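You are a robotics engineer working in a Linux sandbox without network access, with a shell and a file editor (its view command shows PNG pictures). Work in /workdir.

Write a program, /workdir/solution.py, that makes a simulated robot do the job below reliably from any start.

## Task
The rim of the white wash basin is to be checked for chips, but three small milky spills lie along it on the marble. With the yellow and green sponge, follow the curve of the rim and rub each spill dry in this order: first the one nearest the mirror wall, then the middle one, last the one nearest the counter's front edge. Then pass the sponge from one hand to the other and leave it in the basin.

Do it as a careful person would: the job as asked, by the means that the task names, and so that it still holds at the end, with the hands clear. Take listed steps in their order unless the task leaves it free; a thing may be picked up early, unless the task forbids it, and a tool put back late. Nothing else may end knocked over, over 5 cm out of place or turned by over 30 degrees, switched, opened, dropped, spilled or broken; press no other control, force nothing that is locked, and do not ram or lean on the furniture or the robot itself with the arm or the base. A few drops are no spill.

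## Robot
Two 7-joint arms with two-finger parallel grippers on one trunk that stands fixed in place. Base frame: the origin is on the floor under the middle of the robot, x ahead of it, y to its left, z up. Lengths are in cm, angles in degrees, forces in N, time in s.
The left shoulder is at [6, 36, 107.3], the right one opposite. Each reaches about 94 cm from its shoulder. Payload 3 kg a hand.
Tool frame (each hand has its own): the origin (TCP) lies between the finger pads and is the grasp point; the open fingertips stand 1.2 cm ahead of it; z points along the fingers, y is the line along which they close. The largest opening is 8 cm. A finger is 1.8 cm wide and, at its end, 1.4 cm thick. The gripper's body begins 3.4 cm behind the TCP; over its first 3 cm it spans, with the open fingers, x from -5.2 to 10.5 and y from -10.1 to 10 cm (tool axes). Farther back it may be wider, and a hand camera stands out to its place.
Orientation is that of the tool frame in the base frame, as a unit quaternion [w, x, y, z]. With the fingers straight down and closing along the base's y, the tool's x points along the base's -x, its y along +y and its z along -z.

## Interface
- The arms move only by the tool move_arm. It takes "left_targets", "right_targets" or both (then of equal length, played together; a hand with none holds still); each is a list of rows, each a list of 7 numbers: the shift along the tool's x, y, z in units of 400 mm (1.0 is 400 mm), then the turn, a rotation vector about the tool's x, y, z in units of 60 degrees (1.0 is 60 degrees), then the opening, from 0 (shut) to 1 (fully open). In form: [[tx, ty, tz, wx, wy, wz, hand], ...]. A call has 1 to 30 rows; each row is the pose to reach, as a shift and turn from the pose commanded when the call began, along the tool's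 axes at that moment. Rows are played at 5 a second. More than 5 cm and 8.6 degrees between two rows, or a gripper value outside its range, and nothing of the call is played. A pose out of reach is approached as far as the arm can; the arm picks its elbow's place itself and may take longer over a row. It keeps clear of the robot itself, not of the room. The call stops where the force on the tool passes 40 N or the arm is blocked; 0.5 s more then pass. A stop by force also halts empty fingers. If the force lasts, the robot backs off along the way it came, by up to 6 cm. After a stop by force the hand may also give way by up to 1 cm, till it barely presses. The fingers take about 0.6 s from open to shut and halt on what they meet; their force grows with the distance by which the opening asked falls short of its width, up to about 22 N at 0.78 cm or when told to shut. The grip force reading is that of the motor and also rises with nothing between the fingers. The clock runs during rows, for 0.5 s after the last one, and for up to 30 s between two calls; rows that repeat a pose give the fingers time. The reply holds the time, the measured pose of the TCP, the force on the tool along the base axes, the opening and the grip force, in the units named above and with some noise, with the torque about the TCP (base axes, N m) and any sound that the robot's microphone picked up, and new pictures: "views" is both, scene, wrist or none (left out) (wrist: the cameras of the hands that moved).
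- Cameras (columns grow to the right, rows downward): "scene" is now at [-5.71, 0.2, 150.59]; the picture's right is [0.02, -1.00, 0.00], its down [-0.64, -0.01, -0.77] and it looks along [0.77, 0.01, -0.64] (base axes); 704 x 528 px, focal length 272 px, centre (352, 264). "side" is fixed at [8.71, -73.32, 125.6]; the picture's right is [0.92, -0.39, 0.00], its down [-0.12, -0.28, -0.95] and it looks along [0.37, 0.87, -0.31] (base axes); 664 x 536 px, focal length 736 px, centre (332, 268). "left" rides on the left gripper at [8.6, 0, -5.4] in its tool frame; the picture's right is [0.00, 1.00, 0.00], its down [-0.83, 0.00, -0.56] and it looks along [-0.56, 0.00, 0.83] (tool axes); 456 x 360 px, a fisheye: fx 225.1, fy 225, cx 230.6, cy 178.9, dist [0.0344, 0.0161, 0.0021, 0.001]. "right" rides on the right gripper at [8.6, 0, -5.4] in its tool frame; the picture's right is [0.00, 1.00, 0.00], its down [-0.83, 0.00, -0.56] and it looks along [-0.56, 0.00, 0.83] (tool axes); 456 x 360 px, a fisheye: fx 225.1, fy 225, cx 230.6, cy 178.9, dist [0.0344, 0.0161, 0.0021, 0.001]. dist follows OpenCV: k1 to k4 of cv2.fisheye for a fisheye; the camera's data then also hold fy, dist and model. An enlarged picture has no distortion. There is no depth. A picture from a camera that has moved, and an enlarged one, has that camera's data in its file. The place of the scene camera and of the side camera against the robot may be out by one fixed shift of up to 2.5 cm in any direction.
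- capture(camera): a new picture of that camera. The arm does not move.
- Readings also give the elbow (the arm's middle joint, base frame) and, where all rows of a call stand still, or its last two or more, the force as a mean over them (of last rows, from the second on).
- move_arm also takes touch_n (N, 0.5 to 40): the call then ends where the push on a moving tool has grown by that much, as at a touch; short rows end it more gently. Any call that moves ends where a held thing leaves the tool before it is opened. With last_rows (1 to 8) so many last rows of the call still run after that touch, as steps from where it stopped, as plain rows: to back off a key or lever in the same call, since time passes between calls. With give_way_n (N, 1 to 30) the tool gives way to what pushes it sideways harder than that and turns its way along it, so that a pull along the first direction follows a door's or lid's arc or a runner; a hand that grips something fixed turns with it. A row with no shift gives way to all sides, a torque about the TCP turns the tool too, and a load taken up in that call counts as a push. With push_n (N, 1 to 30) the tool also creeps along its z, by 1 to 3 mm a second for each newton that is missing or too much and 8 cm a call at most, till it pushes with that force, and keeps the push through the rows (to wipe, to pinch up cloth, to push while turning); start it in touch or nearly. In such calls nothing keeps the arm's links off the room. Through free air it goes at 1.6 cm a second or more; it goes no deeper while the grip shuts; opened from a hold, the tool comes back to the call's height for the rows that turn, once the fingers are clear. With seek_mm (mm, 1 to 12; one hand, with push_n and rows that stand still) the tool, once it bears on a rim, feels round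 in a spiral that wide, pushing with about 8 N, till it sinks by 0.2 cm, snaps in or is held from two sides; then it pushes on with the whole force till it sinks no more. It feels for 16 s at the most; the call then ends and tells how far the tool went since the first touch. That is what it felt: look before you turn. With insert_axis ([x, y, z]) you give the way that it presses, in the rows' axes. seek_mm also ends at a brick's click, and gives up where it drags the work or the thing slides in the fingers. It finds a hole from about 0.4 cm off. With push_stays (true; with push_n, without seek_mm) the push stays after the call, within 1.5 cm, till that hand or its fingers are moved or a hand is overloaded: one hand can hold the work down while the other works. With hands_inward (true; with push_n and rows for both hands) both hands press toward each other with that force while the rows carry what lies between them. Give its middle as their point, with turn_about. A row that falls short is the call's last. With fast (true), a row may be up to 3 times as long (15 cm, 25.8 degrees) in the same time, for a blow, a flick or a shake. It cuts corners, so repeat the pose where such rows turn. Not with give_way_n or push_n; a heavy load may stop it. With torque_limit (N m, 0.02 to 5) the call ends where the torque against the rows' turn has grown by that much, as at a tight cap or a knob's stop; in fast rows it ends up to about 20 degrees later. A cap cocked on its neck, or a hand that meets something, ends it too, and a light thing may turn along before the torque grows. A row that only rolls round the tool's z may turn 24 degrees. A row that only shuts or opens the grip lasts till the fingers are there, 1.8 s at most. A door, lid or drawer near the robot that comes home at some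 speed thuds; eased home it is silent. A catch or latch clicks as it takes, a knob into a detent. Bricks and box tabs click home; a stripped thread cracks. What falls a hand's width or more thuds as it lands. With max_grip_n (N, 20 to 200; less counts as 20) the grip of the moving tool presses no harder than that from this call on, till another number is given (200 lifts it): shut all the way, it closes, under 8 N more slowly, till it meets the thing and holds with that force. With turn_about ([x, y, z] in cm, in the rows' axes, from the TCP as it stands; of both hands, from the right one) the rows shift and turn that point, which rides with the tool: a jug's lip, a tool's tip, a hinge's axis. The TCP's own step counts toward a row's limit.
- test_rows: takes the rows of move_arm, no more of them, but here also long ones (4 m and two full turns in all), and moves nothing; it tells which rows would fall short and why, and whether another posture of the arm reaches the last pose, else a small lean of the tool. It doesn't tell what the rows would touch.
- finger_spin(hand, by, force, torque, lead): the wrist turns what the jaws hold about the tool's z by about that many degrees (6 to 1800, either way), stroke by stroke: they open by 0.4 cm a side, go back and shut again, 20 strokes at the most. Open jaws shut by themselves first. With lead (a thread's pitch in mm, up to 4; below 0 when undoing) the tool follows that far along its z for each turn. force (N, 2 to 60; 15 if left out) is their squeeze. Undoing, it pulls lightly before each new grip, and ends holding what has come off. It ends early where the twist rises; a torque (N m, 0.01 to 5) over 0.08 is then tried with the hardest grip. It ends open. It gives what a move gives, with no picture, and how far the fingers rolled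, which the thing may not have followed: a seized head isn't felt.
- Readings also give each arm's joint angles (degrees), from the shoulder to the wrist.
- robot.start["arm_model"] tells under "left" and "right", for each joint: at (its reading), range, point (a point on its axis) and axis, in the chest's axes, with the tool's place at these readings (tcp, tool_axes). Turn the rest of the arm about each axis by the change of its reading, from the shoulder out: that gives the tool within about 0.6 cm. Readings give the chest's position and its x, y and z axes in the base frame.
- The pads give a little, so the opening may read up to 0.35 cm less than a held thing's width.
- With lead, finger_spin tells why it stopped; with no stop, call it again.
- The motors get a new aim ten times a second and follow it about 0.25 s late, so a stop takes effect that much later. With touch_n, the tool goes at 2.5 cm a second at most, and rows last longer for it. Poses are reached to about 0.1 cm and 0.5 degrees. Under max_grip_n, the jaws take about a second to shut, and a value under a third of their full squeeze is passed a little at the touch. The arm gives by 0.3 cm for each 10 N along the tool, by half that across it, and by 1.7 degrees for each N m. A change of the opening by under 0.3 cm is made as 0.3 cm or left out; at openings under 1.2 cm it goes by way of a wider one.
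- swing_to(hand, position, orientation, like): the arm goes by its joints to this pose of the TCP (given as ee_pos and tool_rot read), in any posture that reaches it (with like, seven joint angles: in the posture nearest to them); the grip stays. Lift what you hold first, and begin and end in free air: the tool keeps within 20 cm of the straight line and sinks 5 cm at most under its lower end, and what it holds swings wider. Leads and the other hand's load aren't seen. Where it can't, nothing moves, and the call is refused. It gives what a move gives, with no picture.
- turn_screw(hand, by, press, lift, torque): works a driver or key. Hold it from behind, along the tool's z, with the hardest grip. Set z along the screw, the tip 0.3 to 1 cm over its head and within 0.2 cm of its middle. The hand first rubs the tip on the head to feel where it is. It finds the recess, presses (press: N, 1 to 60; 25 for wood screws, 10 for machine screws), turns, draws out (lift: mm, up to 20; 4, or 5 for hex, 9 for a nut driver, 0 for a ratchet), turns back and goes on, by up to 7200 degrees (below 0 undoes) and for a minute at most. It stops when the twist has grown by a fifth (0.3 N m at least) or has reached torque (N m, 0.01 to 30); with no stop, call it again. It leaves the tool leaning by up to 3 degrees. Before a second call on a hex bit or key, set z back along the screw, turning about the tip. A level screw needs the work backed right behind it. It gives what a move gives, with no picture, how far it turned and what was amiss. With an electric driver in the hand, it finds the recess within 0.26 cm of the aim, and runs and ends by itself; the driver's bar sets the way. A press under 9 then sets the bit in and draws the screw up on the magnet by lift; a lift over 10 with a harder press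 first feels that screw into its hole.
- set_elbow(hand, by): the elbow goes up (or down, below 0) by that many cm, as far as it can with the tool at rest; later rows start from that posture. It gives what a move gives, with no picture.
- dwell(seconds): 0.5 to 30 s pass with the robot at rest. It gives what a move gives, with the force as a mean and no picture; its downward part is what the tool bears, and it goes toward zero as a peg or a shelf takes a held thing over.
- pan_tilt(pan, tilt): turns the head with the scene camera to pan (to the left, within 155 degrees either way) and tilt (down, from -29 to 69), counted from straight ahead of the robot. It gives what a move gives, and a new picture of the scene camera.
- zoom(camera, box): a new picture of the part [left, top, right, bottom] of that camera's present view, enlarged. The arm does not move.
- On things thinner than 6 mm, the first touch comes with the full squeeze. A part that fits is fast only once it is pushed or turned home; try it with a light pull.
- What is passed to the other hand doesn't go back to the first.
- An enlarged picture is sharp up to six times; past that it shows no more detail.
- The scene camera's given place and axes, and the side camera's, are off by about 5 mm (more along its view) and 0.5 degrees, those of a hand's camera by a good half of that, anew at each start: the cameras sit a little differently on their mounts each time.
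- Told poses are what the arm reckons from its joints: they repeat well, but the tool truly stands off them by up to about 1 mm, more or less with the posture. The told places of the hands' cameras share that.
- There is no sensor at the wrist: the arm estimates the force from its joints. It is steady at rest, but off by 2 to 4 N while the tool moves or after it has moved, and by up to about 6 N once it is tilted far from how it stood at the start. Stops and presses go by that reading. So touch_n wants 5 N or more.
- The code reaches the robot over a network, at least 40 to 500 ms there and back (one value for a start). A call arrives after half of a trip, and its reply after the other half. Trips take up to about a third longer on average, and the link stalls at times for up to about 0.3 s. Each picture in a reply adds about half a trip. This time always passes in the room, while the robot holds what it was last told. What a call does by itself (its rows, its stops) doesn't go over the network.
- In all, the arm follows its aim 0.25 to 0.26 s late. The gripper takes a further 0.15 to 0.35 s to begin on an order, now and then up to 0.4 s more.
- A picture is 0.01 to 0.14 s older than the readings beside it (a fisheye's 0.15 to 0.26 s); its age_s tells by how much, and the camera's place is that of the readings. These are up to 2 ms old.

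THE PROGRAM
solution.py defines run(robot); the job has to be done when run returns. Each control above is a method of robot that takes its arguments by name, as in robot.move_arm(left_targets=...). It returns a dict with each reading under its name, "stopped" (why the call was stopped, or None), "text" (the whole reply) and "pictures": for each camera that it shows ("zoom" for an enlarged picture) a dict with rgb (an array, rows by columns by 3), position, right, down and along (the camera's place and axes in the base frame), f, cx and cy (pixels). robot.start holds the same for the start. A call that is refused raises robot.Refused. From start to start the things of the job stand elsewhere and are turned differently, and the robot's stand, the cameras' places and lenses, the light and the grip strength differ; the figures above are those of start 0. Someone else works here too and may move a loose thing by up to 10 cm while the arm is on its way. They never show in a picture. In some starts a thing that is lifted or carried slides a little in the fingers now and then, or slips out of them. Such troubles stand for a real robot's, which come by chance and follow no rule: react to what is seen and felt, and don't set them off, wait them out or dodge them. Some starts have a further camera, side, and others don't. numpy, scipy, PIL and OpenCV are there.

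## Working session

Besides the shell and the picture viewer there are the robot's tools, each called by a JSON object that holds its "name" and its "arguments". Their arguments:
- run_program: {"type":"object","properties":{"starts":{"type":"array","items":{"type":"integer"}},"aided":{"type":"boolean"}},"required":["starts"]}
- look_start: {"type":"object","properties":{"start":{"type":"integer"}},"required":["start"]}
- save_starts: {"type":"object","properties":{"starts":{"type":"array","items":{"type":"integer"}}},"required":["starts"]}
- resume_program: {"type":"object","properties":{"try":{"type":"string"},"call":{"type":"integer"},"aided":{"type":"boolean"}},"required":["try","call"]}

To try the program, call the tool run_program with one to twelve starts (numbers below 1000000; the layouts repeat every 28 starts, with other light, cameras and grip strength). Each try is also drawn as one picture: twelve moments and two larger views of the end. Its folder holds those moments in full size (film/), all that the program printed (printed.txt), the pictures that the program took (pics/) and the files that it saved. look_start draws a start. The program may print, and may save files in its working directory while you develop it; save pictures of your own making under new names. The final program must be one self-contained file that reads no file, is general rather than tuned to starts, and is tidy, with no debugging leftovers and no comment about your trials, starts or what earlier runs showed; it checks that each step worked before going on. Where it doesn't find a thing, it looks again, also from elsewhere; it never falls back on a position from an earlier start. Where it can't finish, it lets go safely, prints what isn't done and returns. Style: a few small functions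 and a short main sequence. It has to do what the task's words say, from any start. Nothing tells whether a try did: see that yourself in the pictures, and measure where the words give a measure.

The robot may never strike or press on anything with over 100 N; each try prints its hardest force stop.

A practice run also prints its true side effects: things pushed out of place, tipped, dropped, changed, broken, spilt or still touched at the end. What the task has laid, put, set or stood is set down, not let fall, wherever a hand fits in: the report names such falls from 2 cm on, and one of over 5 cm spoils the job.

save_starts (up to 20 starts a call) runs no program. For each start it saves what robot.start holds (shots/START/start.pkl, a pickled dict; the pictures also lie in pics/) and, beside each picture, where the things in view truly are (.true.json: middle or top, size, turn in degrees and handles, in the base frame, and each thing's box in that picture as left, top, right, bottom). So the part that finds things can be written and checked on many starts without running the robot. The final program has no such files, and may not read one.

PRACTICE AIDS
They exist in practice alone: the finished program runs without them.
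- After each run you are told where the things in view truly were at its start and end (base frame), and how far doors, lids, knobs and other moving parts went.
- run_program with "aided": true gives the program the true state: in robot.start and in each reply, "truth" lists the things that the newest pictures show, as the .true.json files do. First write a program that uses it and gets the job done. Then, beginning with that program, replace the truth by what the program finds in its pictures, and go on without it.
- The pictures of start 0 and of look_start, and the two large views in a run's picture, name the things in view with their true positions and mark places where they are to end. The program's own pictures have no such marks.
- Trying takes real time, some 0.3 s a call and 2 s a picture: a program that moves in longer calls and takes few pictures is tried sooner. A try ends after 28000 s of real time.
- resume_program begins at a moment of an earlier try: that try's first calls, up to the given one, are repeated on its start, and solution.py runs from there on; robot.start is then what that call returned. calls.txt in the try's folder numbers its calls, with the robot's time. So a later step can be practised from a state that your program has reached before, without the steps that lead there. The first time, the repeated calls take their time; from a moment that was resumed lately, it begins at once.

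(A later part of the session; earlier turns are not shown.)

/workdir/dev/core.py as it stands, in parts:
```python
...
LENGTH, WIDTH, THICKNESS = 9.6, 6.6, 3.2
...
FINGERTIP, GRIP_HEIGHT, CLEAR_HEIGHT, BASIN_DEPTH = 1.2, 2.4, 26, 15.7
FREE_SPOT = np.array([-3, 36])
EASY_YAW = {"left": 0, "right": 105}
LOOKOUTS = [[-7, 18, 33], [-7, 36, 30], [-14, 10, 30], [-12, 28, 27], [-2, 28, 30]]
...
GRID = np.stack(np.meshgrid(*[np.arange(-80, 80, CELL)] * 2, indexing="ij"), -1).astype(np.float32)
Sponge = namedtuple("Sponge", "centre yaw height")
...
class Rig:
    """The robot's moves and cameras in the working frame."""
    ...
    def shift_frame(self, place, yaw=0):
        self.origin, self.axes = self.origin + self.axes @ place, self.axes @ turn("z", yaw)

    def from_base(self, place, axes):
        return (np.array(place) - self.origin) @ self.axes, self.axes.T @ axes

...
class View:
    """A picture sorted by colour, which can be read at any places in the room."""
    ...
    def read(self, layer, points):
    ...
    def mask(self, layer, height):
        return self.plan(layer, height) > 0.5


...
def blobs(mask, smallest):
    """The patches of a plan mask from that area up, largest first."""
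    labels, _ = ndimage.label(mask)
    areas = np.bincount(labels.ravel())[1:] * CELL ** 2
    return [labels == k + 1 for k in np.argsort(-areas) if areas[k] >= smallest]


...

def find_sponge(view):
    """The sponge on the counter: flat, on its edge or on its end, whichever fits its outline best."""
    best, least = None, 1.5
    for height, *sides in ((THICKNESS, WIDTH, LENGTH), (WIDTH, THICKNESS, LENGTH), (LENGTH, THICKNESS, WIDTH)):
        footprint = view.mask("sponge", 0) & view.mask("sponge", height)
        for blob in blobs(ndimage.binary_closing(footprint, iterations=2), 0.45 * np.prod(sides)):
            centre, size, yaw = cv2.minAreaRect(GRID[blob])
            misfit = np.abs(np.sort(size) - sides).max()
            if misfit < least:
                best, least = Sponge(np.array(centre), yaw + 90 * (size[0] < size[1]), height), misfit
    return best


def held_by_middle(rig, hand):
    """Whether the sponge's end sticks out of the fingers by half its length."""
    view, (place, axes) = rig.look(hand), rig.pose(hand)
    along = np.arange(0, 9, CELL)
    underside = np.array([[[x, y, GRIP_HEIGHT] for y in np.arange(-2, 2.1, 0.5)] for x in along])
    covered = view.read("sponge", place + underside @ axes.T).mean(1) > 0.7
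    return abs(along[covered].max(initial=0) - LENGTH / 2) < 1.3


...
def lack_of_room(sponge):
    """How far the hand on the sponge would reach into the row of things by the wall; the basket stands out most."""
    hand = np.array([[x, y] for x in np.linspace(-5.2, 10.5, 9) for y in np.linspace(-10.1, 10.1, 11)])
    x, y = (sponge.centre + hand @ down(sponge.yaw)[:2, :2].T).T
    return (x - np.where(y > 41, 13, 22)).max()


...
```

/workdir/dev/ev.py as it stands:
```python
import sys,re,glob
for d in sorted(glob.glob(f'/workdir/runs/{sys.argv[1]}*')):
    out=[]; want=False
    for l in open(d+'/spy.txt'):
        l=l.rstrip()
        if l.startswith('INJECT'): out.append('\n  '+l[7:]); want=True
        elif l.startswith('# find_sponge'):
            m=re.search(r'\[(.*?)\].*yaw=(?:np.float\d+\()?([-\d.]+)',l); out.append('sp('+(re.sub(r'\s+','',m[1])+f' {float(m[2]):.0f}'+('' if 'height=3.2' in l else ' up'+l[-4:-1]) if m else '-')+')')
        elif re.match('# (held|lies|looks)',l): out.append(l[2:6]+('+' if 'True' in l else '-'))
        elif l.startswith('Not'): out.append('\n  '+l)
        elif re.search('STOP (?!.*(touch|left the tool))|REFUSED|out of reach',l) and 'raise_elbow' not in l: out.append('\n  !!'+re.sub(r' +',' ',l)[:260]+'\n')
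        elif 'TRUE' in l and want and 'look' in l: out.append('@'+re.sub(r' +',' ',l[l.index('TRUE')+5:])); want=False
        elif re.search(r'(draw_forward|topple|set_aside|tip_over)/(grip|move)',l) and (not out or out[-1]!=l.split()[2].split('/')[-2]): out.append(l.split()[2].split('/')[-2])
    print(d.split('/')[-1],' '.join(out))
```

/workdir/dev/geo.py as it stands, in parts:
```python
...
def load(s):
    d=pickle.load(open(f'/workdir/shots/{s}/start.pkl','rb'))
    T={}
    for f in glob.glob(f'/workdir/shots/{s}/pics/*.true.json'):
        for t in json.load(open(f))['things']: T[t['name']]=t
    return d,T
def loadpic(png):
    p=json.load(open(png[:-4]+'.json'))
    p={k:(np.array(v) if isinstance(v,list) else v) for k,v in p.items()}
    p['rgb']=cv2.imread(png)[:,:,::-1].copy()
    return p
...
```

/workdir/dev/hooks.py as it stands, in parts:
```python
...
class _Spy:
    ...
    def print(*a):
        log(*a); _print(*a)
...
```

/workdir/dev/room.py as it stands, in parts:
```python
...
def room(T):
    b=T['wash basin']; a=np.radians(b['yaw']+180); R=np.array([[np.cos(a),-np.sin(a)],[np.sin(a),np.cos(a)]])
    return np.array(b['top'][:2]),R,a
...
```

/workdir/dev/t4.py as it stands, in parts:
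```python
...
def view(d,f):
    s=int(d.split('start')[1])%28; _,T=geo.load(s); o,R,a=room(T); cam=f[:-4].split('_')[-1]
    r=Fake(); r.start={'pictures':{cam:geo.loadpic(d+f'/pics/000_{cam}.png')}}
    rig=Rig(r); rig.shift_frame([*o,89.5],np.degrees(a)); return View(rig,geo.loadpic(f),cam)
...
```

View /workdir/dev/m1.png

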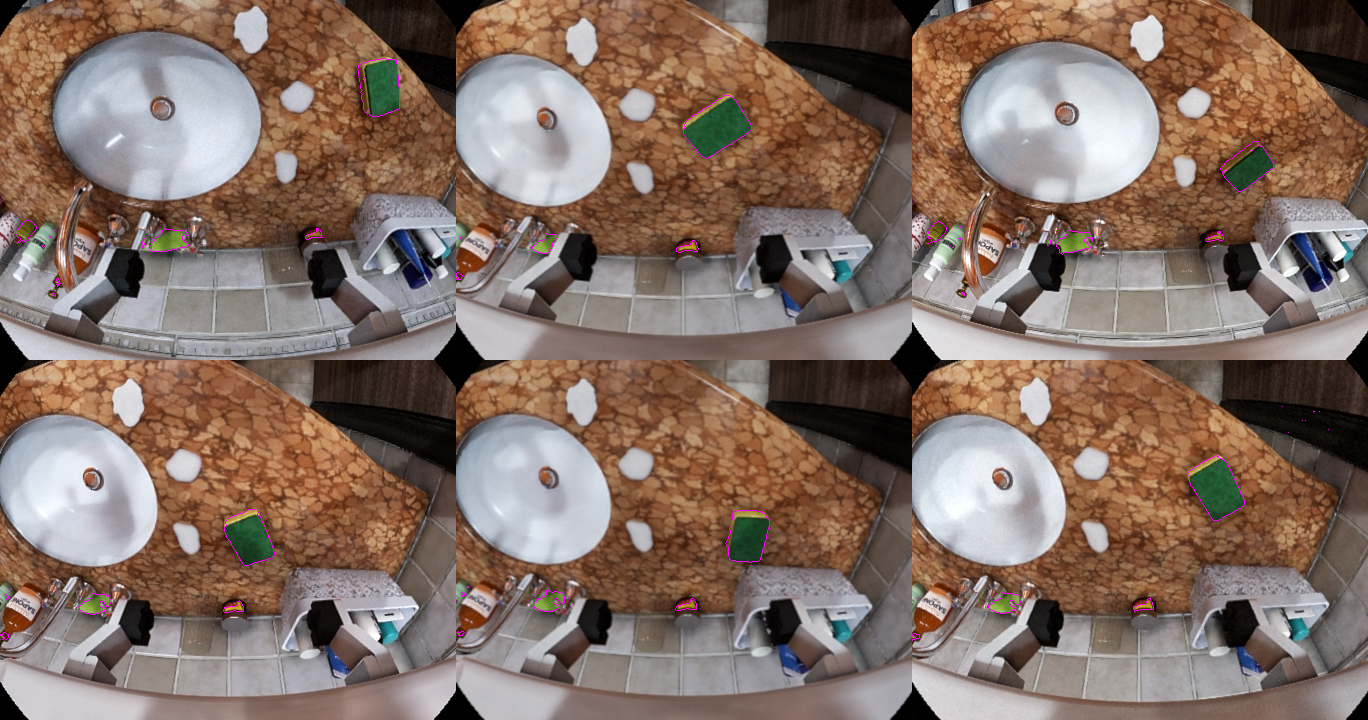

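```bash
cd /workdir && python - <<'EOF'
s=open('dev/core.py').read()
old=s[s.index('def find_sponge(view):'):s.index('def held_by_middle')]
new='''def find_sponge(view):
    """The sponge on the counter, before the things by the wall: flat either way up, on its edge or on its end."""
    for height, *sides in ((THICKNESS, WIDTH, LENGTH), (WIDTH, THICKNESS, LENGTH), (LENGTH, THICKNESS, WIDTH)):
        footprint = view.mask("sponge", 0) & view.mask("sponge", height)
        for blob in blobs(ndimage.binary_closing(footprint, iterations=2), 0.5 * np.prod(sides)):
            centre, size, yaw = cv2.minAreaRect(GRID[blob])
            if np.abs(np.sort(size) - sides).max() < 1.3 and centre[0] < WALL_ROW:
                return Sponge(np.array(centre), yaw + 90 * (size[0] < size[1]), height)
    return None


'''
s=s.replace(old,new)
s=s.replace('FREE_SPOT = np.array([-3, 36])\n','FREE_SPOT, WALL_ROW = np.array([-3, 36]), 22\n')
s=s.replace('np.where(y > 41, 13, 22)','np.where(y > 41, WALL_ROW - 9, WALL_ROW)')
open('dev/core.py','w').write(s)
EOF
cat > dev/t5.py <<'EOF'
"""find_sponge on every hand picture of unaided runs taken before the first touch"""
import sys,glob,re,json; sys.path.insert(0,'/workdir/dev')
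import geo, core; from core import *; from room import room
from multiprocessing import Pool
np.set_printoptions(precision=1,suppress=True,linewidth=200)
class Fake: pass
def one(d):
    s=int(d.split('start')[1])%28; _,T=geo.load(s); o,R,a=room(T)
    r=Fake(); r.start={'pictures':{'left':geo.loadpic(d+'/pics/000_left.png')}}
    out=d[5:].ljust(14)
    fs=sorted(glob.glob(d+'/pics/*_left.png'))
    for f in fs[3:7]:
        rig=Rig(r); rig.shift_frame([*o,89.5],np.degrees(a)); v=View(rig,geo.loadpic(f),'left'); out+=' |'
        c=rig.from_base(T['sponge']['centre'],np.eye(3))[0][:2]
        sp=find_sponge(v); out+=f' {sp.centre-c} {sp.height}' if sp else ' -'
        for h,*sides in ((3.2,6.6,9.6),(6.6,3.2,9.6),(9.6,3.2,6.6)):
            for x in blobs(ndimage.binary_closing(v.mask('sponge',0)&v.mask('sponge',h),iterations=2),0.4*np.prod(sides)):
                if np.linalg.norm(GRID[x].mean(0)-c)>16 and GRID[x].mean(0)[0]<29: out+=f'(FP {GRID[x].mean(0)})'
    return out
if __name__=='__main__':
    with Pool(4) as p:
        for o in p.map(one,sorted(glob.glob('runs/01[345]*'))): print(o)
EOF
python dev/t5.py; python dev/t4.py | grep BAD | cut -c1-150
```

```text
013_start10    | [-0.3  0. ] 3.2(FP [ 27.8 -51.5])(FP [28.   0.2]) | [-0.2  0. ] 3.2 | [-0.2 -0. ] 3.2(FP [27.9 -1.5]) | [-7.6  0.2] 3.2(FP [28.  -1.4])
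013_start11    | [-0.5 -0.9] 3.2(FP [ 27.3 -51.7])(FP [27.3 -0.1]) | [-0.6 -0.8] 3.2 | [-0.5 -0.7] 3.2(FP [27.5 -1.7]) | [-0.5 -0. ] 3.2
013_start12    | [-0.2  0.1] 3.2(FP [ 27.3 -50.5])(FP [27.   1.2]) | [-0.2  0.2] 3.2(FP [27.5 -0.6]) | [-0.2  0.2] 3.2(FP [27.3 -0.4]) | [-0.1  0.4] 3.2
013_start13    | [ 0.2 -0. ] 3.2(FP [ 28.5 -51.5])(FP [28.4  0.4]) | [ 0.2 -0. ] 3.2 | [0.2 0. ] 3.2(FP [28.4 -1.3]) | [ 0.1 -0. ] 3.2
013_start14    | [-0.4 -0.4] 3.2(FP [ 27.8 -53.3])(FP [27.6 -0.8]) | [-0.2 -0.5] 3.2(FP [27.7 -2.7]) | [-0.3 -0.5] 3.2 | [-0.1 -0.4] 3.2
013_start15    | [ 0.1 -0.1] 3.2(FP [ 28.4 -52. ])(FP [28.3  0.2]) | [ 0.2 -0.1] 3.2(FP [28.5 -1.9]) | [ 0.2 -0. ] 3.2(FP [28.6 -1.6]) | [-8.7  0.3] 3.2(FP [28.6 -1.8])
013_start4     | [-0.1  0.4] 3.2(FP [ 28.2 -51.5])(FP [27.9  0.9]) | [0.  0.3] 3.2(FP [28.2 -1.2]) | [0.1 0.4] 3.2(FP [28.2 -1. ]) | [-10.1   0.5] 3.2(FP [28.2 -1. ])
013_start5     | [ 0. -1.] 3.2(FP [ 27.5 -51.6])(FP [27.5 -0.4]) | [ 0.1 -0.8] 3.2(FP [27.6 -1.9]) | [-0.1 -0.8] 3.2(FP [27.6 -1.7]) | [-0.2 -0.5] 3.2
013_start6     | [-0.5 -1.2] 3.2(FP [ 27.3 -52.9])(FP [27.4 -0.9]) | [-0.5 -1. ] 3.2(FP [27.6 -2.7]) | [-0.5 -1. ] 3.2 | [-10.2  -0.7] 3.2
013_start9     | [-0.1 -0.5] 3.2(FP [ 26.7 -50.7]) | [-0.1 -0.2] 3.2 | [-0.2 -0.4] 3.2(FP [26.9 -0.8]) | [-0.2 -0.4] 3.2
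014_start1013  | [ 0.6 -0.1] 3.2(FP [ 28.5 -52.9])(FP [28.7 -0.6]) | [0.6 0. ] 3.2(FP [28.6 -2.3]) | [ 0.6 -0. ] 3.2(FP [28.9 -2.1]) | [0.4 0.2] 3.2
014_start1024  | [-0.5 -0.5] 3.2(FP [ 27.9 -51.7])(FP [27.4  0.2]) | [-0.4 -0.2] 3.2(FP [27.8 -1.3]) | [-0.5 -0.2] 3.2(FP [27.7 -1.2]) | [-0.1  0.3] 3.2
014_start1025  | [ 0.1 -0.6] 3.2(FP [ 28.1 -51.5])(FP [27.8  0.5]) | [ 0.2 -0.2] 3.2(FP [28.1 -1. ]) | [ 0.  -0.2] 3.2(FP [28.1 -1.3]) | [0.  0.1] 3.2
014_start1026  | [-0.2  0. ] 3.2(FP [ 28.1 -52.3])(FP [28.3 -0.4]) | [-0.2 -0.2] 3.2(FP [28.3 -2.3]) | [-0.3 -0.1] 3.2(FP [28.4 -2.4]) | [-0.4 -0. ] 3.2
014_start1027  | [ 0.2 -0.3] 3.2(FP [ 27.9 -51.3])(FP [27.9  0.7]) | [ 0.3 -0.1] 3.2(FP [28.1 -1.7]) | [ 0.3 -0.3] 3.2(FP [28.1 -1.4]) | [ 0.1 -0.1] 3.2
014_start1028  | [-0.2 -0.3] 3.2(FP [ 27.3 -51. ])(FP [27.4  0.2]) | [-0.1 -0.1] 3.2(FP [27.7 -1.2]) | [-0.1 -0.1] 3.2(FP [27.5 -1.2]) | [-0.2 -0.1] 3.2
014_start1030  | [-0.5 -0.4] 3.2(FP [ 26.9 -51.5])(FP [27.2  0.1]) | [-0.3 -0.3] 3.2 | [-0.2 -0.2] 3.2(FP [27.2 -1.7]) | [-0.5 -0.2] 3.2
014_start1034  | [-0.2 -0.2] 3.2(FP [ 27.3 -51.4])(FP [27.5  0.3]) | [-0.2 -0.1] 3.2(FP [27.6 -1.6]) | [-0.1 -0.1] 3.2(FP [27.7 -1.3]) | [-7.6  0.4] 3.2(FP [27.7 -1.4])
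014_start1035  | [-0.1 -0.5] 3.2(FP [ 28.  -52.4])(FP [27.8 -0.1]) | [-0.  -0.3] 3.2(FP [27.9 -1.8]) | [-0.  -0.3] 3.2(FP [28.  -1.7]) | [-9.9  0. ] 3.2(FP [28.  -1.7])
015_start2016  | [-0.3 -0. ] 3.2(FP [ 27.9 -51.3])(FP [27.6  0.7]) | [-0.3  0.1] 3.2(FP [28.  -1.4]) | [-0.3  0. ] 3.2(FP [28.  -1.3]) | [-0.1  0.3] 3.2
015_start2017  | [-0.   0.4] 3.2(FP [ 27.1 -50.5])(FP [27.5  0.3]) | [0.  0.3] 3.2(FP [27.4 -0.9]) | [-0.   0.3] 3.2(FP [27.4 -0.9]) | [0.1 0.1] 3.2
015_start2018  | [ 0.  -0.3] 3.2(FP [ 27.8 -51.6])(FP [27.8  0.4]) | [-0.1 -0. ] 3.2(FP [27.9 -1.3]) | [-0. -0.] 3.2(FP [27.9 -1.4]) | [-0.2  0.1] 3.2
015_start2019  | [-0.  -0.4] 3.2(FP [ 27.9 -53. ])(FP [28.2 -0.8]) | [-0.1 -0.5] 3.2(FP [28.4 -2.9]) | [-0.  -0.6] 3.2(FP [28.5 -2.9]) | [-0.4 -0.4] 3.2
015_start2023  | [ 0.1 -0.1] 3.2(FP [ 27.7 -51. ])(FP [27.4  1.2]) | [ 0.2 -0.1] 3.2(FP [27.9 -1.3]) | [ 0.1 -0.1] 3.2(FP [27.9 -1. ]) | [-0.   0.2] 3.2
015_start2024  | [-0.  -0.5] 3.2(FP [ 26.8 -51.4])(FP [27.3 -0.2]) | [-0.3 -0.4] 3.2(FP [27.2 -1.7]) | [-0.4 -0.4] 3.2(FP [27.1 -1.4]) | [-9.   0.1] 3.2(FP [27.1 -1.3])
015_start2037  | [-0.2 -0.5] 3.2(FP [ 27.2 -50.7])(FP [27.5  0.3]) | [-0.2 -0.3] 3.2 | [-0.1 -0.3] 3.2(FP [27.6 -1.1]) | [-0.1  0.2] 3.2
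015_start2039  | [ 0. -0.] 3.2(FP [ 28.5 -51.9])(FP [28.2  0.4]) | [0.  0.1] 3.2(FP [28.3 -1.4]) | [0.1 0. ] 3.2(FP [28.4 -1.4]) | [-0.2 -0. ] 3.2
015_start2040  | [-0.   0.1] 3.2(FP [28.8 -0.4]) | [ 0.  -0.1] 3.2(FP [28.8 -2.8]) | [ 0.1 -0.1] 3.2(FP [28.8 -2.5]) | [ 0.4 -0.2] 3.2
015_start2041  | [-0.1 -0.3] 3.2(FP [ 27.4 -51.5])(FP [27.7  0.1]) | [-0.2 -0.2] 3.2 | [-0.2 -0.3] 3.2(FP [27.6 -1.6]) | [-0.2  0.1] 3.2
/016_start0 197_right far  top 9.5 | [ 1.1 -0.6] 0.96 | [ 2.6 -2.8] 1.16 | [-0.  -0.6] 0.78 BAD
/016_start0 209_right far  top 9.5 | [ 0.9 -0.5] 0.96 | [ 2.7 -3. ] 1.17 | [-0.1 -0.7] 0.77 BAD
/016_start2 /091_left far  top 9.5 | [ 0.4 -0.4] 0.86 | [ 1.8 -2.2] 1.11 | [ 0.  -0.8] 0.85 BAD
/016_start2 /095_left near top 9.5 | [-1.  5.] 1.10 | [0.8 0. ] 1.12 | [-0.6 -1.2] 0.64 BAD
/016_start2 /117_left far  top 9.5 | [0.6 0. ] 0.73 | [ 2.  -1.8] 1.01 | [ 0.2 -0.6] 0.71 BAD
/016_start3 /107_left far  top 9.5 | [0.4 0. ] 0.86 | [ 1.8 -1.8] 1.12 | [-0.  -0.6] 0.88 BAD
/016_start3 /111_left near top 9.5 | [-1.   4.7] 1.15 | [ 0.9 -0. ] 1.21 | [-0.4 -1.2] 0.69 BAD
017_start12 138_right near top 9.5 | [-1.9  2.2] 0.80 | [ 0.7 -0.8] 1.05 | [-0.  -0.4] 0.90 BAD
/017_start2 /096_left near top 9.4 | [-2.1  1.7] 0.73 | [ 0.4 -1.2] 0.94 | [-0.1 -0.6] 0.80 BAD
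/017_start2 147_right far  top 3.2 | [-0.2 -1.4] 0.70 | [ 2.  -2.6] 1.05 | [ 1.  -0.4] 1.09 BAD
/017_start2 155_right far  top 3.2 | [-0.3 -1.6] 0.69 | [ 2.  -2.4] 1.04 | [ 1.  -0.4] 1.08 BAD
/017_start3 160_right far  top 3.2 | [-0.1 -2.2] 0.65 | [ 2.2 -3. ] 0.97 | [ 1.1 -0.9] 1.00 BAD
/017_start5 /096_left far  top 9.5 | [-1.5  0.8] 0.66 | [ 0.4 -1.9] 0.78 | [-1.  -0.9] 0.50 BAD
/017_start5 176_right far  top 3.2 | [-4.4 -4.4] 0.11 | - | - BAD
/017_start7 /096_left far  top 6.5 | [-2.7 -3.2] 0.32 | [-0.7 -4.1] 0.35 | - BAD
/017_start7 /100_left far  top 6.5 | [-1.  1.] 0.85 | [ 0.3 -0.1] 0.95 | [-1.6  1.5] 0.51 BAD
/017_start7 /109_left far  top 6.5 | [-3.  -3.2] 0.32 | [-0.9 -4.2] 0.33 | - BAD
```

```bash
cd /workdir && cat > dev/jobs.py <<'EOF'


_JOBS = {
 2: [('offer/move L', 2, 1.0), ('^put_in_basin/move R', 1, 0.5)],
 3: [('take_over/move R', 1, 0.8, 'left'), ('^put_in_basin/move R', 1, 0.8)],
 7: [('offer/move L', 2, 0.8), ('^put_in_basin/move R', 1, 0.3)],
 5: [('offer/move L', 2, 1.0), ('^put_in_basin/move R', 1, 0.2)],
 4: [('^fetch/move L', 1, 0.6), ('looks_dry/move L', 1, 1.0), ('offer/move L', 1, 0.9)],
 10: [('touch_down/move L', 1, 0.5), ('looks_dry/move L', 3, 0.8), ('^put_in_basin/move R', 1, 1.0)],
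}
EOF
cat dev/core.py dev/jobs.py dev/hooks.py > solution.py && python -c "import ast;ast.parse(open('solution.py').read())"
```

```text
(no output)
```

{"name": "run_program", "arguments": {"starts": [2,3,4,5,7,10], "aided": true}}

```text
start 2: the program ran to its end; ended at 230 s after 141 calls; force stops 0; side effects: none; picture: runs/018_start2/film.png
truly, at the start (base frame, cm): sponge middle [50.1, 18.1, 91.1]; wash basin top [61.5, -21.5, 73.8], turned -180.0 degrees; hair gel tube middle [81.2, 31.4, 101.5], turned -135.0 degrees; basin cold tap middle [84.7, -34.2, 95.9], turned to 0.0 degrees (shut 0.0, open 180.0); basin plug rod middle [85.4, -24.3, 95.8], slid to -0.0 (shut 0.0, open 2.0); deodorant stick middle [81.4, 39.3, 98.5], turned -110.0 degrees; body foam can middle [86.3, 35.0, 100.3], turned -110.0 degrees; basin hot tap middle [85.5, -13.8, 95.9], turned to 0.0 degrees (shut 0.0, open 180.0); herb tonic bottle middle [85.7, 28.5, 97.9], turned -110.0 degrees; dental floss card middle [81.9, 45.8, 96.8], turned -95.0 degrees; basin plug middle [61.5, -21.5, 74.8], slid to 0.8 (shut 0.0, open 0.8); mouthwash bottle middle [86.6, 42.5, 100.1], turned -100.0 degrees; door lever middle [32.6, 59.5, 110.0], turned to -0.0 degrees (shut 0.0, open 35.0); liquid soap bottle middle [87.9, -45.6, 98.7], turned -125.0 degrees; lace pattern basket middle [85.0, 39.2, 95.9], turned 173.0 degrees; lamp lead middle [89.2, 40.0, 138.1]
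truly, at the end (base frame, cm): sponge middle [58.1, -15.2, 75.7]; wash basin top [61.5, -21.5, 73.8], turned -180.0 degrees; hair gel tube middle [81.2, 31.4, 101.5], turned -135.0 degrees; deodorant stick middle [81.4, 39.3, 98.5], turned -110.0 degrees; body foam can middle [86.3, 35.0, 100.3], turned -110.0 degrees; herb tonic bottle middle [85.7, 28.5, 97.9], turned -110.0 degrees; mouthwash bottle middle [86.6, 42.5, 100.1], turned -100.0 degrees; dental floss card middle [81.9, 45.8, 96.8], turned -95.0 degrees; lace pattern basket middle [85.0, 39.2, 95.9], turned 173.0 degrees; door lever middle [32.6, 59.5, 110.0], turned to -0.0 degrees (shut 0.0, open 35.0); deodorant can middle [88.2, 49.2, 97.1], turned -100.0 degrees
truly, parts that move: basin cold tap turns from 0 (shut) to 180 (open) degrees: 0 at the start, 0 to 0 on the way, 0 at the end; basin plug rod slides from 0 (shut) to 20 (open) mm: -0 at the start, -0 to -0 on the way, -0 at the end; basin hot tap turns from 0 (shut) to 180 (open) degrees: 0 at the start, 0 to 0 on the way, 0 at the end; basin plug slides from 0 (shut) to 8 (open) mm: 8 at the start, 8 to 8 on the way, 8 at the end; door lever turns from 0 (shut) to 35 (open) degrees: -0 at the start, -0 to -0 on the way, -0 at the end; soap pump slides from 0 (shut) to 13 (open) mm: -0 at the start, -0 to -0 on the way, -0 at the end; washing machine power key slides from 0 (shut) to 4 (open) mm: -0 at the start, -0 to -0 on the way, -0 at the end; washing machine half load key slides from 0 (shut) to 4 (open) mm: -0 at the start, -0 to -0 on the way, -0 at the end

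start 3: the program ran to its end; ended at 326 s after 152 calls; force stops 0; side effects: none; picture: runs/018_start3/film.png
truly, at the start (base frame, cm): sponge middle [52.8, 24.4, 91.1]; wash basin top [56.5, -21.5, 73.8], turned 180.0 degrees; hair gel tube middle [76.2, 31.4, 101.5], turned -135.0 degrees; basin hot tap middle [80.5, -13.8, 95.9], turned to 0.0 degrees (shut 0.0, open 180.0); basin plug rod middle [80.4, -24.3, 95.8], slid to -0.0 (shut 0.0, open 2.0); deodorant stick middle [76.4, 39.3, 98.5], turned -110.0 degrees; door lever middle [27.6, 59.5, 110.0], turned to -0.0 degrees (shut 0.0, open 35.0); basin cold tap middle [79.7, -34.2, 95.9], turned to 0.0 degrees (shut 0.0, open 180.0); herb tonic bottle middle [80.7, 28.5, 97.9], turned -110.0 degrees; body foam can middle [81.3, 35.0, 100.3], turned -110.0 degrees; basin plug middle [56.5, -21.5, 74.8], slid to 0.8 (shut 0.0, open 0.8); dental floss card middle [77.0, 45.8, 96.8], turned -95.0 degrees; lace pattern basket middle [80.0, 39.2, 95.9], turned 173.0 degrees; mouthwash bottle middle [81.6, 42.5, 100.1], turned -100.0 degrees; green basin cloth middle [85.8, -21.7, 90.5], its own corners [[86.1, -14.8, 89.6], [85.9, -28.1, 89.6], [83.0, -28.9, 91.2], [82.3, -15.6, 91.0]], 34% lying open; soap pump middle [82.5, -45.3, 110.3], slid to -0.0 (shut 0.0, open 1.3)
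truly, at the end (base frame, cm): sponge middle [53.2, -14.6, 75.8]; wash basin top [56.5, -21.5, 73.8], turned 180.0 degrees; hair gel tube middle [76.2, 31.4, 101.5], turned -135.0 degrees; deodorant stick middle [76.4, 39.3, 98.5], turned -110.0 degrees; body foam can middle [81.3, 35.0, 100.3], turned -110.0 degrees; herb tonic bottle middle [80.7, 28.5, 97.9], turned -110.0 degrees; mouthwash bottle middle [81.6, 42.5, 100.1], turned -100.0 degrees; dental floss card middle [77.0, 45.8, 96.8], turned -95.0 degrees; lace pattern basket middle [80.0, 39.2, 95.9], turned 173.0 degrees; door lever middle [27.6, 59.5, 110.0], turned to -0.0 degrees (shut 0.0, open 35.0); deodorant can middle [83.3, 49.1, 97.1], turned -100.0 degrees; lamp lead middle [81.9, 38.9, 154.2]; lamp lead middle [83.8, 36.9, 154.4]
truly, parts that move: basin hot tap turns from 0 (shut) to 180 (open) degrees: 0 at the start, 0 to 0 on the way, 0 at the end; basin plug rod slides from 0 (shut) to 20 (open) mm: -0 at the start, -0 to -0 on the way, -0 at the end; door lever turns from 0 (shut) to 35 (open) degrees: -0 at the start, -0 to -0 on the way, -0 at the end; basin cold tap turns from 0 (shut) to 180 (open) degrees: 0 at the start, 0 to 0 on the way, 0 at the end; basin plug slides from 0 (shut) to 8 (open) mm: 8 at the start, 8 to 8 on the way, 8 at the end; soap pump slides from 0 (shut) to 13 (open) mm: -0 at the start, -0 to -0 on the way, -0 at the end

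start 4: the program ran to its end; ended at 300 s after 176 calls; force stops 0; side effects: none; picture: runs/018_start4/film.png
truly, at the start (base frame, cm): sponge middle [64.5, 16.7, 91.1]; wash basin top [56.5, -26.5, 73.8], turned 180.0 degrees; hair gel tube middle [76.2, 26.4, 101.5], turned -135.0 degrees; herb tonic bottle middle [80.7, 23.5, 97.9], turned -110.0 degrees; deodorant stick middle [76.4, 34.3, 98.5], turned -110.0 degrees; body foam can middle [81.3, 30.0, 100.3], turned -110.0 degrees; lace pattern basket middle [80.0, 34.2, 95.9], turned 173.0 degrees; basin plug rod middle [80.4, -29.3, 95.8], slid to -0.0 (shut 0.0, open 2.0); mouthwash bottle middle [81.6, 37.5, 100.1], turned -100.0 degrees; basin hot tap middle [80.5, -18.8, 95.9], turned to 0.0 degrees (shut 0.0, open 180.0); basin cold tap middle [79.7, -39.2, 95.9], turned to 0.0 degrees (shut 0.0, open 180.0); dental floss card middle [77.0, 40.8, 96.8], turned -95.0 degrees; ribbed rinse cup middle [84.4, 1.2, 95.8], turned 180.0 degrees; hair wax tin middle [85.4, 9.5, 92.3], turned -120.0 degrees; basin plug middle [56.5, -26.5, 74.8], slid to 0.8 (shut 0.0, open 0.8); soap pump middle [82.5, -50.3, 110.3], slid to -0.0 (shut 0.0, open 1.3)
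truly, at the end (base frame, cm): sponge middle [56.6, -20.0, 75.4]; wash basin top [56.5, -26.5, 73.8], turned 180.0 degrees; hair gel tube middle [76.2, 26.4, 101.5], turned -135.0 degrees; deodorant stick middle [76.4, 34.3, 98.5], turned -110.0 degrees; body foam can middle [81.3, 30.0, 100.3], turned -110.0 degrees; herb tonic bottle middle [80.7, 23.5, 97.9], turned -110.0 degrees; mouthwash bottle middle [81.6, 37.5, 100.1], turned -100.0 degrees; dental floss card middle [77.0, 40.8, 96.8], turned -95.0 degrees; lace pattern basket middle [80.0, 34.2, 95.9], turned 173.0 degrees; door lever middle [27.6, 54.5, 110.0], turned to -0.0 degrees (shut 0.0, open 35.0); deodorant can middle [83.3, 44.1, 97.1], turned -100.0 degrees; lamp lead middle [81.9, 33.9, 154.2]; lamp lead middle [83.8, 31.9, 154.4]
truly, parts that move: basin plug rod slides from 0 (shut) to 20 (open) mm: -0 at the start, -0 to -0 on the way, -0 at the end; basin hot tap turns from 0 (shut) to 180 (open) degrees: 0 at the start, 0 to 0 on the way, 0 at the end; basin cold tap turns from 0 (shut) to 180 (open) degrees: 0 at the start, 0 to 0 on the way, 0 at the end; basin plug slides from 0 (shut) to 8 (open) mm: 8 at the start, 8 to 8 on the way, 8 at the end; soap pump slides from 0 (shut) to 13 (open) mm: -0 at the start, -0 to -0 on the way, -0 at the end; door lever turns from 0 (shut) to 35 (open) degrees: -0 at the start, -0 to -0 on the way, -0 at the end

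start 5: the program ran to its end; ended at 162 s after 91 calls; force stops 1, the hardest at 40 N; side effects: none; picture: runs/018_start5/film.png
truly, at the start (base frame, cm): sponge middle [27.5, 53.5, 91.1]; wash basin top [62.2, 24.8, 73.8], turned -135.0 degrees; hair gel tube middle [38.7, 76.1, 101.5], turned -90.0 degrees; ribbed rinse cup middle [62.4, 64.1, 95.8], turned -135.0 degrees; herb tonic bottle middle [43.9, 77.3, 97.9], turned -65.0 degrees; hair wax tin middle [57.2, 70.7, 92.3], turned -75.0 degrees; basin hot tap middle [73.7, 47.2, 95.9], turned to 0.0 degrees (shut 0.0, open 180.0); body foam can middle [39.8, 82.3, 100.3], turned -65.0 degrees; deodorant stick middle [33.3, 81.8, 98.5], turned -65.0 degrees
truly, at the end (base frame, cm): sponge middle [65.8, 29.5, 77.2]; wash basin top [62.2, 24.8, 73.8], turned -135.0 degrees; cotton wool ball middle [67.1, -42.5, 90.2]; basin hot tap middle [73.7, 47.2, 95.9], turned to 0.0 degrees (shut 0.0, open 180.0)
truly, parts that move: basin hot tap turns from 0 (shut) to 180 (open) degrees: 0 at the start, 0 to 0 on the way, 0 at the end; basin plug rod slides from 0 (shut) to 20 (open) mm: -0 at the start, -0 to -0 on the way, -0 at the end; basin plug slides from 0 (shut) to 8 (open) mm: 8 at the start, 8 to 8 on the way, 8 at the end; basin cold tap turns from 0 (shut) to 180 (open) degrees: 0 at the start, 0 to 0 on the way, 0 at the end
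Not done: the pass, the sponge in the basin (the sponge could not be found)

start 7: the program ran to its end; ended at 267 s after 141 calls; force stops 0; side effects: none; picture: runs/018_start7/film.png
truly, at the start (base frame, cm): sponge middle [69.7, 26.0, 91.1]; wash basin top [61.5, -21.5, 73.8], turned -180.0 degrees; hair gel tube middle [81.2, 31.4, 101.5], turned -135.0 degrees; deodorant stick middle [81.4, 39.3, 98.5], turned -110.0 degrees; body foam can middle [86.3, 35.0, 100.3], turned -110.0 degrees; herb tonic bottle middle [85.7, 28.5, 97.9], turned -110.0 degrees; lace pattern basket middle [85.0, 39.2, 95.9], turned 173.0 degrees; dental floss card middle [81.9, 45.8, 96.8], turned -95.0 degrees; mouthwash bottle middle [86.6, 42.5, 100.1], turned -100.0 degrees; door lever middle [32.6, 59.5, 110.0], turned to -0.0 degrees (shut 0.0, open 35.0); basin plug middle [61.5, -21.5, 74.8], slid to 0.8 (shut 0.0, open 0.8); deodorant can middle [88.2, 49.2, 97.1], turned -100.0 degrees; basin plug rod middle [85.4, -24.3, 95.8], slid to -0.0 (shut 0.0, open 2.0); basin hot tap middle [85.5, -13.8, 95.9], turned to 0.0 degrees (shut 0.0, open 180.0); basin cold tap middle [84.7, -34.2, 95.9], turned to 0.0 degrees (shut 0.0, open 180.0); hair wax tin middle [90.4, 14.5, 92.3], turned -120.0 degrees
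truly, at the end (base frame, cm): sponge middle [58.5, -15.0, 75.6]; wash basin top [61.5, -21.5, 73.8], turned -180.0 degrees; hair gel tube middle [81.2, 31.4, 101.5], turned -135.0 degrees; deodorant stick middle [81.4, 39.3, 98.5], turned -110.0 degrees; body foam can middle [86.3, 35.0, 100.3], turned -110.0 degrees; herb tonic bottle middle [85.7, 28.5, 97.9], turned -110.0 degrees; mouthwash bottle middle [86.6, 42.5, 100.1], turned -100.0 degrees; dental floss card middle [81.9, 45.8, 96.8], turned -95.0 degrees; lace pattern basket middle [85.0, 39.2, 95.9], turned 173.0 degrees; door lever middle [32.6, 59.5, 110.0], turned to -0.0 degrees (shut 0.0, open 35.0); deodorant can middle [88.2, 49.2, 97.1], turned -100.0 degrees; lamp lead middle [88.8, 37.0, 154.4]
truly, parts that move: door lever turns from 0 (shut) to 35 (open) degrees: -0 at the start, -0 to -0 on the way, -0 at the end; basin plug slides from 0 (shut) to 8 (open) mm: 8 at the start, 8 to 8 on the way, 8 at the end; basin plug rod slides from 0 (shut) to 20 (open) mm: -0 at the start, -0 to -0 on the way, -0 at the end; basin hot tap turns from 0 (shut) to 180 (open) degrees: 0 at the start, 0 to 0 on the way, 0 at the end; basin cold tap turns from 0 (shut) to 180 (open) degrees: 0 at the start, 0 to 0 on the way, 0 at the end; washing machine power key slides from 0 (shut) to 4 (open) mm: -0 at the start, -0 to -0 on the way, -0 at the end; washing machine half load key slides from 0 (shut) to 4 (open) mm: -0 at the start, -0 to -0 on the way, -0 at the end

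start 10: the program ran to its end; ended at 270 s after 163 calls; force stops 0; side effects: none; picture: runs/018_start10/film.png
truly, at the start (base frame, cm): sponge middle [62.7, 21.0, 91.1]; wash basin top [56.5, -26.5, 73.8], turned -180.0 degrees; hair gel tube middle [76.2, 26.4, 101.5], turned -135.0 degrees; deodorant stick middle [76.4, 34.3, 98.5], turned -110.0 degrees; herb tonic bottle middle [80.7, 23.5, 97.9], turned -110.0 degrees; body foam can middle [81.3, 30.0, 100.3], turned -110.0 degrees; basin plug rod middle [80.4, -29.3, 95.8], slid to -0.0 (shut 0.0, open 2.0); basin hot tap middle [80.5, -18.8, 95.9], turned to 0.0 degrees (shut 0.0, open 180.0); basin cold tap middle [79.7, -39.2, 95.9], turned to 0.0 degrees (shut 0.0, open 180.0); lace pattern basket middle [80.0, 34.2, 95.9], turned 173.0 degrees; mouthwash bottle middle [81.6, 37.5, 100.1], turned -100.0 degrees; soap pump middle [82.5, -50.2, 110.3], slid to -0.0 (shut 0.0, open 1.3); dental floss card middle [76.9, 40.8, 96.8], turned -95.0 degrees; ribbed rinse cup middle [84.4, 1.2, 95.8], turned -180.0 degrees; hair wax tin middle [85.4, 9.5, 92.3], turned -120.0 degrees; lamp lead middle [84.2, 35.0, 138.1]
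truly, at the end (base frame, cm): sponge middle [53.4, -19.8, 75.7]; wash basin top [56.5, -26.5, 73.8], turned -180.0 degrees; hair gel tube middle [76.2, 26.4, 101.5], turned -135.0 degrees; deodorant stick middle [76.4, 34.3, 98.5], turned -110.0 degrees; body foam can middle [81.3, 30.0, 100.3], turned -110.0 degrees; herb tonic bottle middle [80.7, 23.5, 97.9], turned -110.0 degrees; mouthwash bottle middle [81.6, 37.5, 100.1], turned -100.0 degrees; dental floss card middle [76.9, 40.8, 96.8], turned -95.0 degrees; lace pattern basket middle [80.0, 34.2, 95.9], turned 173.0 degrees; door lever middle [27.6, 54.5, 110.0], turned to -0.0 degrees (shut 0.0, open 35.0); deodorant can middle [83.2, 44.2, 97.1], turned -100.0 degrees
truly, parts that move: basin plug rod slides from 0 (shut) to 20 (open) mm: -0 at the start, -0 to -0 on the way, -0 at the end; basin hot tap turns from 0 (shut) to 180 (open) degrees: 0 at the start, 0 to 0 on the way, 0 at the end; basin cold tap turns from 0 (shut) to 180 (open) degrees: 0 at the start, 0 to 0 on the way, 0 at the end; soap pump slides from 0 (shut) to 13 (open) mm: -0 at the start, -0 to -0 on the way, -0 at the end; door lever turns from 0 (shut) to 35 (open) degrees: -0 at the start, -0 to -0 on the way, -0 at the end; basin plug slides from 0 (shut) to 8 (open) mm: 8 at the start, 8 to 8 on the way, 8 at the end
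```

```bash
cd /workdir && python dev/ev.py 018; grep -n "INJECT" -A40 runs/018_start5/spy.txt | cut -c1-260 | head -60
```

```text
018_start10 sp(4.59,47.46 34) draw_forward sp(-0.95,47.56 35) sp(-0.99,47.42 35) held+ 
  ['touch_down/move L', 0, 0.5] @[ 3.56 31.1 1.61] yaw 1 top 3.2 sp(3.2,31.1 180) sp(3.2,31. 180) held+ look+ look+ 
  ['looks_dry/move L', 0, 0.8] @[-14.32 22.22 1.61] yaw 39 top 3.2 sp(-14.42,22.27 38) sp(-14.51,22.12 39) held+ look+ held+ 
  ['^put_in_basin/move R', 0, 1.0] @[-9.3 22.01 1.6 ] yaw -9 top 3.2 sp(-9.08,22.05 175) sp(-9.41,22.17 171) held+ lies+
018_start2 sp(-12.49,39.26 3) sp(-12.2,39.3 180) held+ look+ look+ look+ 
  ['offer/move L', 0, 1.0] set_aside @[-11.98 24.61 4.63] yaw -90 top 9.4 sp(-12.3,24.7 180 up9.6) sp(-12.5,24.65 5 up9.6) tip_over sp(-12.4,30.8 90) sp(-12.1,31.2 90) held+ held+ 
  ['^put_in_basin/move R', 0, 0.5] @[-12.08 21.41 1.57] yaw -88 top 3.2 sp(-12.,21.4 90) sp(-12.,21.3 92) held+ lies+
018_start3 sp(-4.96,45.31 106) sp(-4.39,45.38 104) held+ look+ look+ look+ 
  ['take_over/move R', 0, 0.8, 'left'] set_aside @[-12.26 23.83 4.66] yaw 88 top 9.5 sp(-12.5,24.3 180 up9.6) sp(-12.7,24.3 180 up9.6) tip_over sp(-12.2,30.3 90) sp(-11.8,30.3 90) held+ held+ 
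  ['^put_in_basin/move R', 0, 0.8] @[-10.09 21.09 1.56] yaw -52 top 3.2 sp(-9.9,21.47 127) sp(-9.97,21.5 127) held+ lies+
018_start4 sp(7.32,43.7 101) draw_forward sp(-1.75,43.46 98) sp(-1.63,42.36 100) held+ 
  ['^fetch/move L', 0, 0.6] @[-2.71 38.61 1.55] yaw -79 top 3.2 sp(-2.75,38.95 101) sp(-2.3,38.66 100) held+ 
  ['looks_dry/move L', 0, 1.0] @[13.95 25.87 1.56] yaw -20 top 3.2 
  !!69 t=118.2 fetch/seek_sponge/rise/move L n=6 p=[13.87 25.75 25.43] yaw=-20 F=[1.3, -0.1, -0.2] o=7.99 g=0.0 J=[ 29 52 2 28 -2 101 8] el=[-26. 47. 31.] >> left hand out of reach, approached as far as the arm can: row 6 (row 6: the arm is stretched; short by 0.7
 sp(13.87,26.38 160) draw_forward sp(9.75,26.17 159) sp(9.86,26.09 160) held+ look+ look+ look+ 
  ['offer/move L', 0, 0.9] set_aside @[-11.99 27.25 1.58] yaw 20 top 3.2 sp(-11.89,27.61 21) sp(-12.09,27.53 20) held+ held+ lies+
018_start5 sp(-4.8,44.78 12) sp(-4.7,44.93 12) 
  !!29 t=45.1 fetch/grasp/feel_down/move {'touch_n': 6} L n=30 p=[-4.63 44.93 1.89] yaw=12 F=[0.4, -0.6, 0.5] o=8.01 g=0.1 J=[ 0 -41 -52 174 -47 45 49] el=[-40. 64. 45.] STOP row 20 (left hand): the force on the tool passed its limit at 40 N (the readings are from
 held+ look+ look+ look+ 
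  ['offer/move L', 0, 1.0] set_aside @[ 5.96 1.48 -12.34] yaw -37 top -8.9 sp(-) sp(-) sp(-) sp(-) sp(-) 
  Not done: the pass, the sponge in the basin (the sponge could not be found)
018_start7 sp(6.98,47.42 176) sp(6.98,47.46 178) held+ look+ look+ look+ 
  ['offer/move L', 0, 0.8] set_aside @[-11.91 24.2 4.67] yaw 77 top 9.5 sp(-11.89,24.24 169 up9.6) sp(-12.23,24.2 167 up9.6) tip_over sp(-10.51,30.26 77) sp(-10.57,30.46 78) held+ held+ 
  ['^put_in_basin/move R', 0, 0.3] @[-12.05 25.7 1.55] yaw -90 top 3.2 sp(-11.8,25.9 90) sp(-11.8,25.8 90) held+ lies+
65:INJECT ['offer/move L', 0, 1.0]
66-67 t=131.6 pass_over/offer/move  L n=16 p=[-11.99  17.98  15.01] yaw=-180 F=[1.1, 1.8, 2.9] o=3.16 g=0.1 J=[ 32  -9 -56 152  67  97  33] el=[-26.  49.  50.] STOP row 16: the held thing left the tool >> stops so far: 1, the hardest at 40 N TRUE [  5.96   1.4
67-68 t=133.5 pass_over/move  L n=5 p=[-7.81 22.33 15.03] yaw=-103 F=[-0.3, 1.7, 3.0] o=3.16 g=0.0 J=[ 28  -1 -61 146  62 108  30] el=[-25.  46.  49.] >> stops so far: 1, the hardest at 40 N TRUE [  5.96   1.48 -12.34] yaw -37 top -8.9
68-69 t=135.4 pass_over/move  L n=5 p=[-5.06 25.19 27.09] yaw=46 F=[1.8, 1.1, 3.3] o=3.16 g=0.0 J=[ 23 -22 -57 140  56 105  53] el=[-29.  58.  49.] >> stops so far: 1, the hardest at 40 N TRUE [  5.96   1.48 -12.34] yaw -37 top -8.9
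69-70 t=138.1 pass_over/swing  L n=0 p=[-3.97 52.02 32.01] yaw=-0 F=[-0.8, -0.2, 0.0] o=3.16 g=0.0 J=[-24 -52 -18 139 -14  92   8] el=[-51.  57.  43.] >> stops so far: 1, the hardest at 40 N TRUE [  5.96   1.48 -12.34] yaw -37 top -8.9
70-71 t=140.4 pass_over/set_aside/grip  L n=3 p=[-3.97 52.03 32.02] yaw=0 F=[0.6, -1.8, -0.6] o=8.01 g=0.1 J=[-24 -52 -18 139 -14  92   8] el=[-51.  57.  43.] >> stops so far: 1, the hardest at 40 N TRUE [  5.96   1.48 -12.34] yaw -37 top -8.9
71-72 t=141.9 fetch/seek_sponge/grip  L n=3 p=[-3.97 52.03 32.02] yaw=0 F=[0.6, -1.8, -0.6] o=8.01 g=0.0 J=[-24 -52 -18 139 -14  92   8] el=[-51.  57.  43.] >> stops so far: 1, the hardest at 40 N TRUE [  5.96   1.48 -12.34] yaw -37 top -8.9
72-73 t=144.1 fetch/seek_sponge/tour/move  L n=6 p=[-7.05 35.91 29.92] yaw=0 F=[0.6, -0.2, 0.3] o=8.01 g=0.0 J=[-18 -51  -1 144  -1  87  26] el=[-50.  56.  44.] >> stops so far: 1, the hardest at 40 N TRUE [  5.96   1.48 -12.34] yaw -37 top -8.9
73-75 t=None fetch/seek_sponge/tour/look {'camera': 'left'} TRUE [  5.96   1.48 -12.34] yaw -37 top -8.9
74-# find_sponge None
75-76 t=148.0 fetch/seek_sponge/tour/move  L n=4 p=[-1.99 27.94 30.03] yaw=-0 F=[-1.6, -0.7, -0.7] o=8.01 g=0.0 J=[-16 -36   4 134   2  82  30] el=[-43.  53.  48.] >> stops so far: 1, the hardest at 40 N TRUE [  5.96   1.48 -12.34] yaw -37 top -8.9
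76-78 t=None fetch/seek_sponge/tour/look {'camera': 'left'} TRUE [  5.96   1.48 -12.34] yaw -37 top -8.9
77-# find_sponge None
78-79 t=151.9 fetch/seek_sponge/tour/move  L n=4 p=[-11.98  27.96  27.05] yaw=0 F=[-0.6, -0.9, -1.7] o=8.01 g=0.1 J=[-12 -52   8 148   7  84  36] el=[-50.  57.  44.] >> stops so far: 1, the hardest at 40 N TRUE [  5.96   1.48 -12.34] yaw -37 top -8.9
79-81 t=None fetch/seek_sponge/tour/look {'camera': 'left'} TRUE [  5.96   1.48 -12.34] yaw -37 top -8.9
80-# find_sponge None
81-82 t=156.0 fetch/seek_sponge/tour/move  L n=5 p=[-7.03 17.99 32.99] yaw=-0 F=[-1.2, -0.3, -0.1] o=8.01 g=0.1 J=[-13 -31  14 126   7  85  42] el=[-42.  51.  49.] >> stops so far: 1, the hardest at 40 N TRUE [  5.96   1.48 -12.34] yaw -37 top -8.9
82-84 t=None fetch/seek_sponge/tour/look {'camera': 'left'} TRUE [  5.96   1.48 -12.34] yaw -37 top -8.9
83-# find_sponge None
84-85 t=159.9 fetch/seek_sponge/tour/move  L n=4 p=[-13.98   9.95  29.95] yaw=-0 F=[0.8, -2.3, -0.6] o=8.01 g=0.0 J=[ -9 -28  24 126  11  80  54] el=[-41.  50.  49.] >> stops so far: 1, the hardest at 40 N TRUE [  5.96   1.48 -12.34] yaw -37 top -8.9
85-87 t=None fetch/seek_sponge/tour/look {'camera': 'left'} TRUE [  5.96   1.48 -12.34] yaw -37 top -8.9
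86-# find_sponge None
87-Not done: the pass, the sponge in the basin (the sponge could not be found)
```

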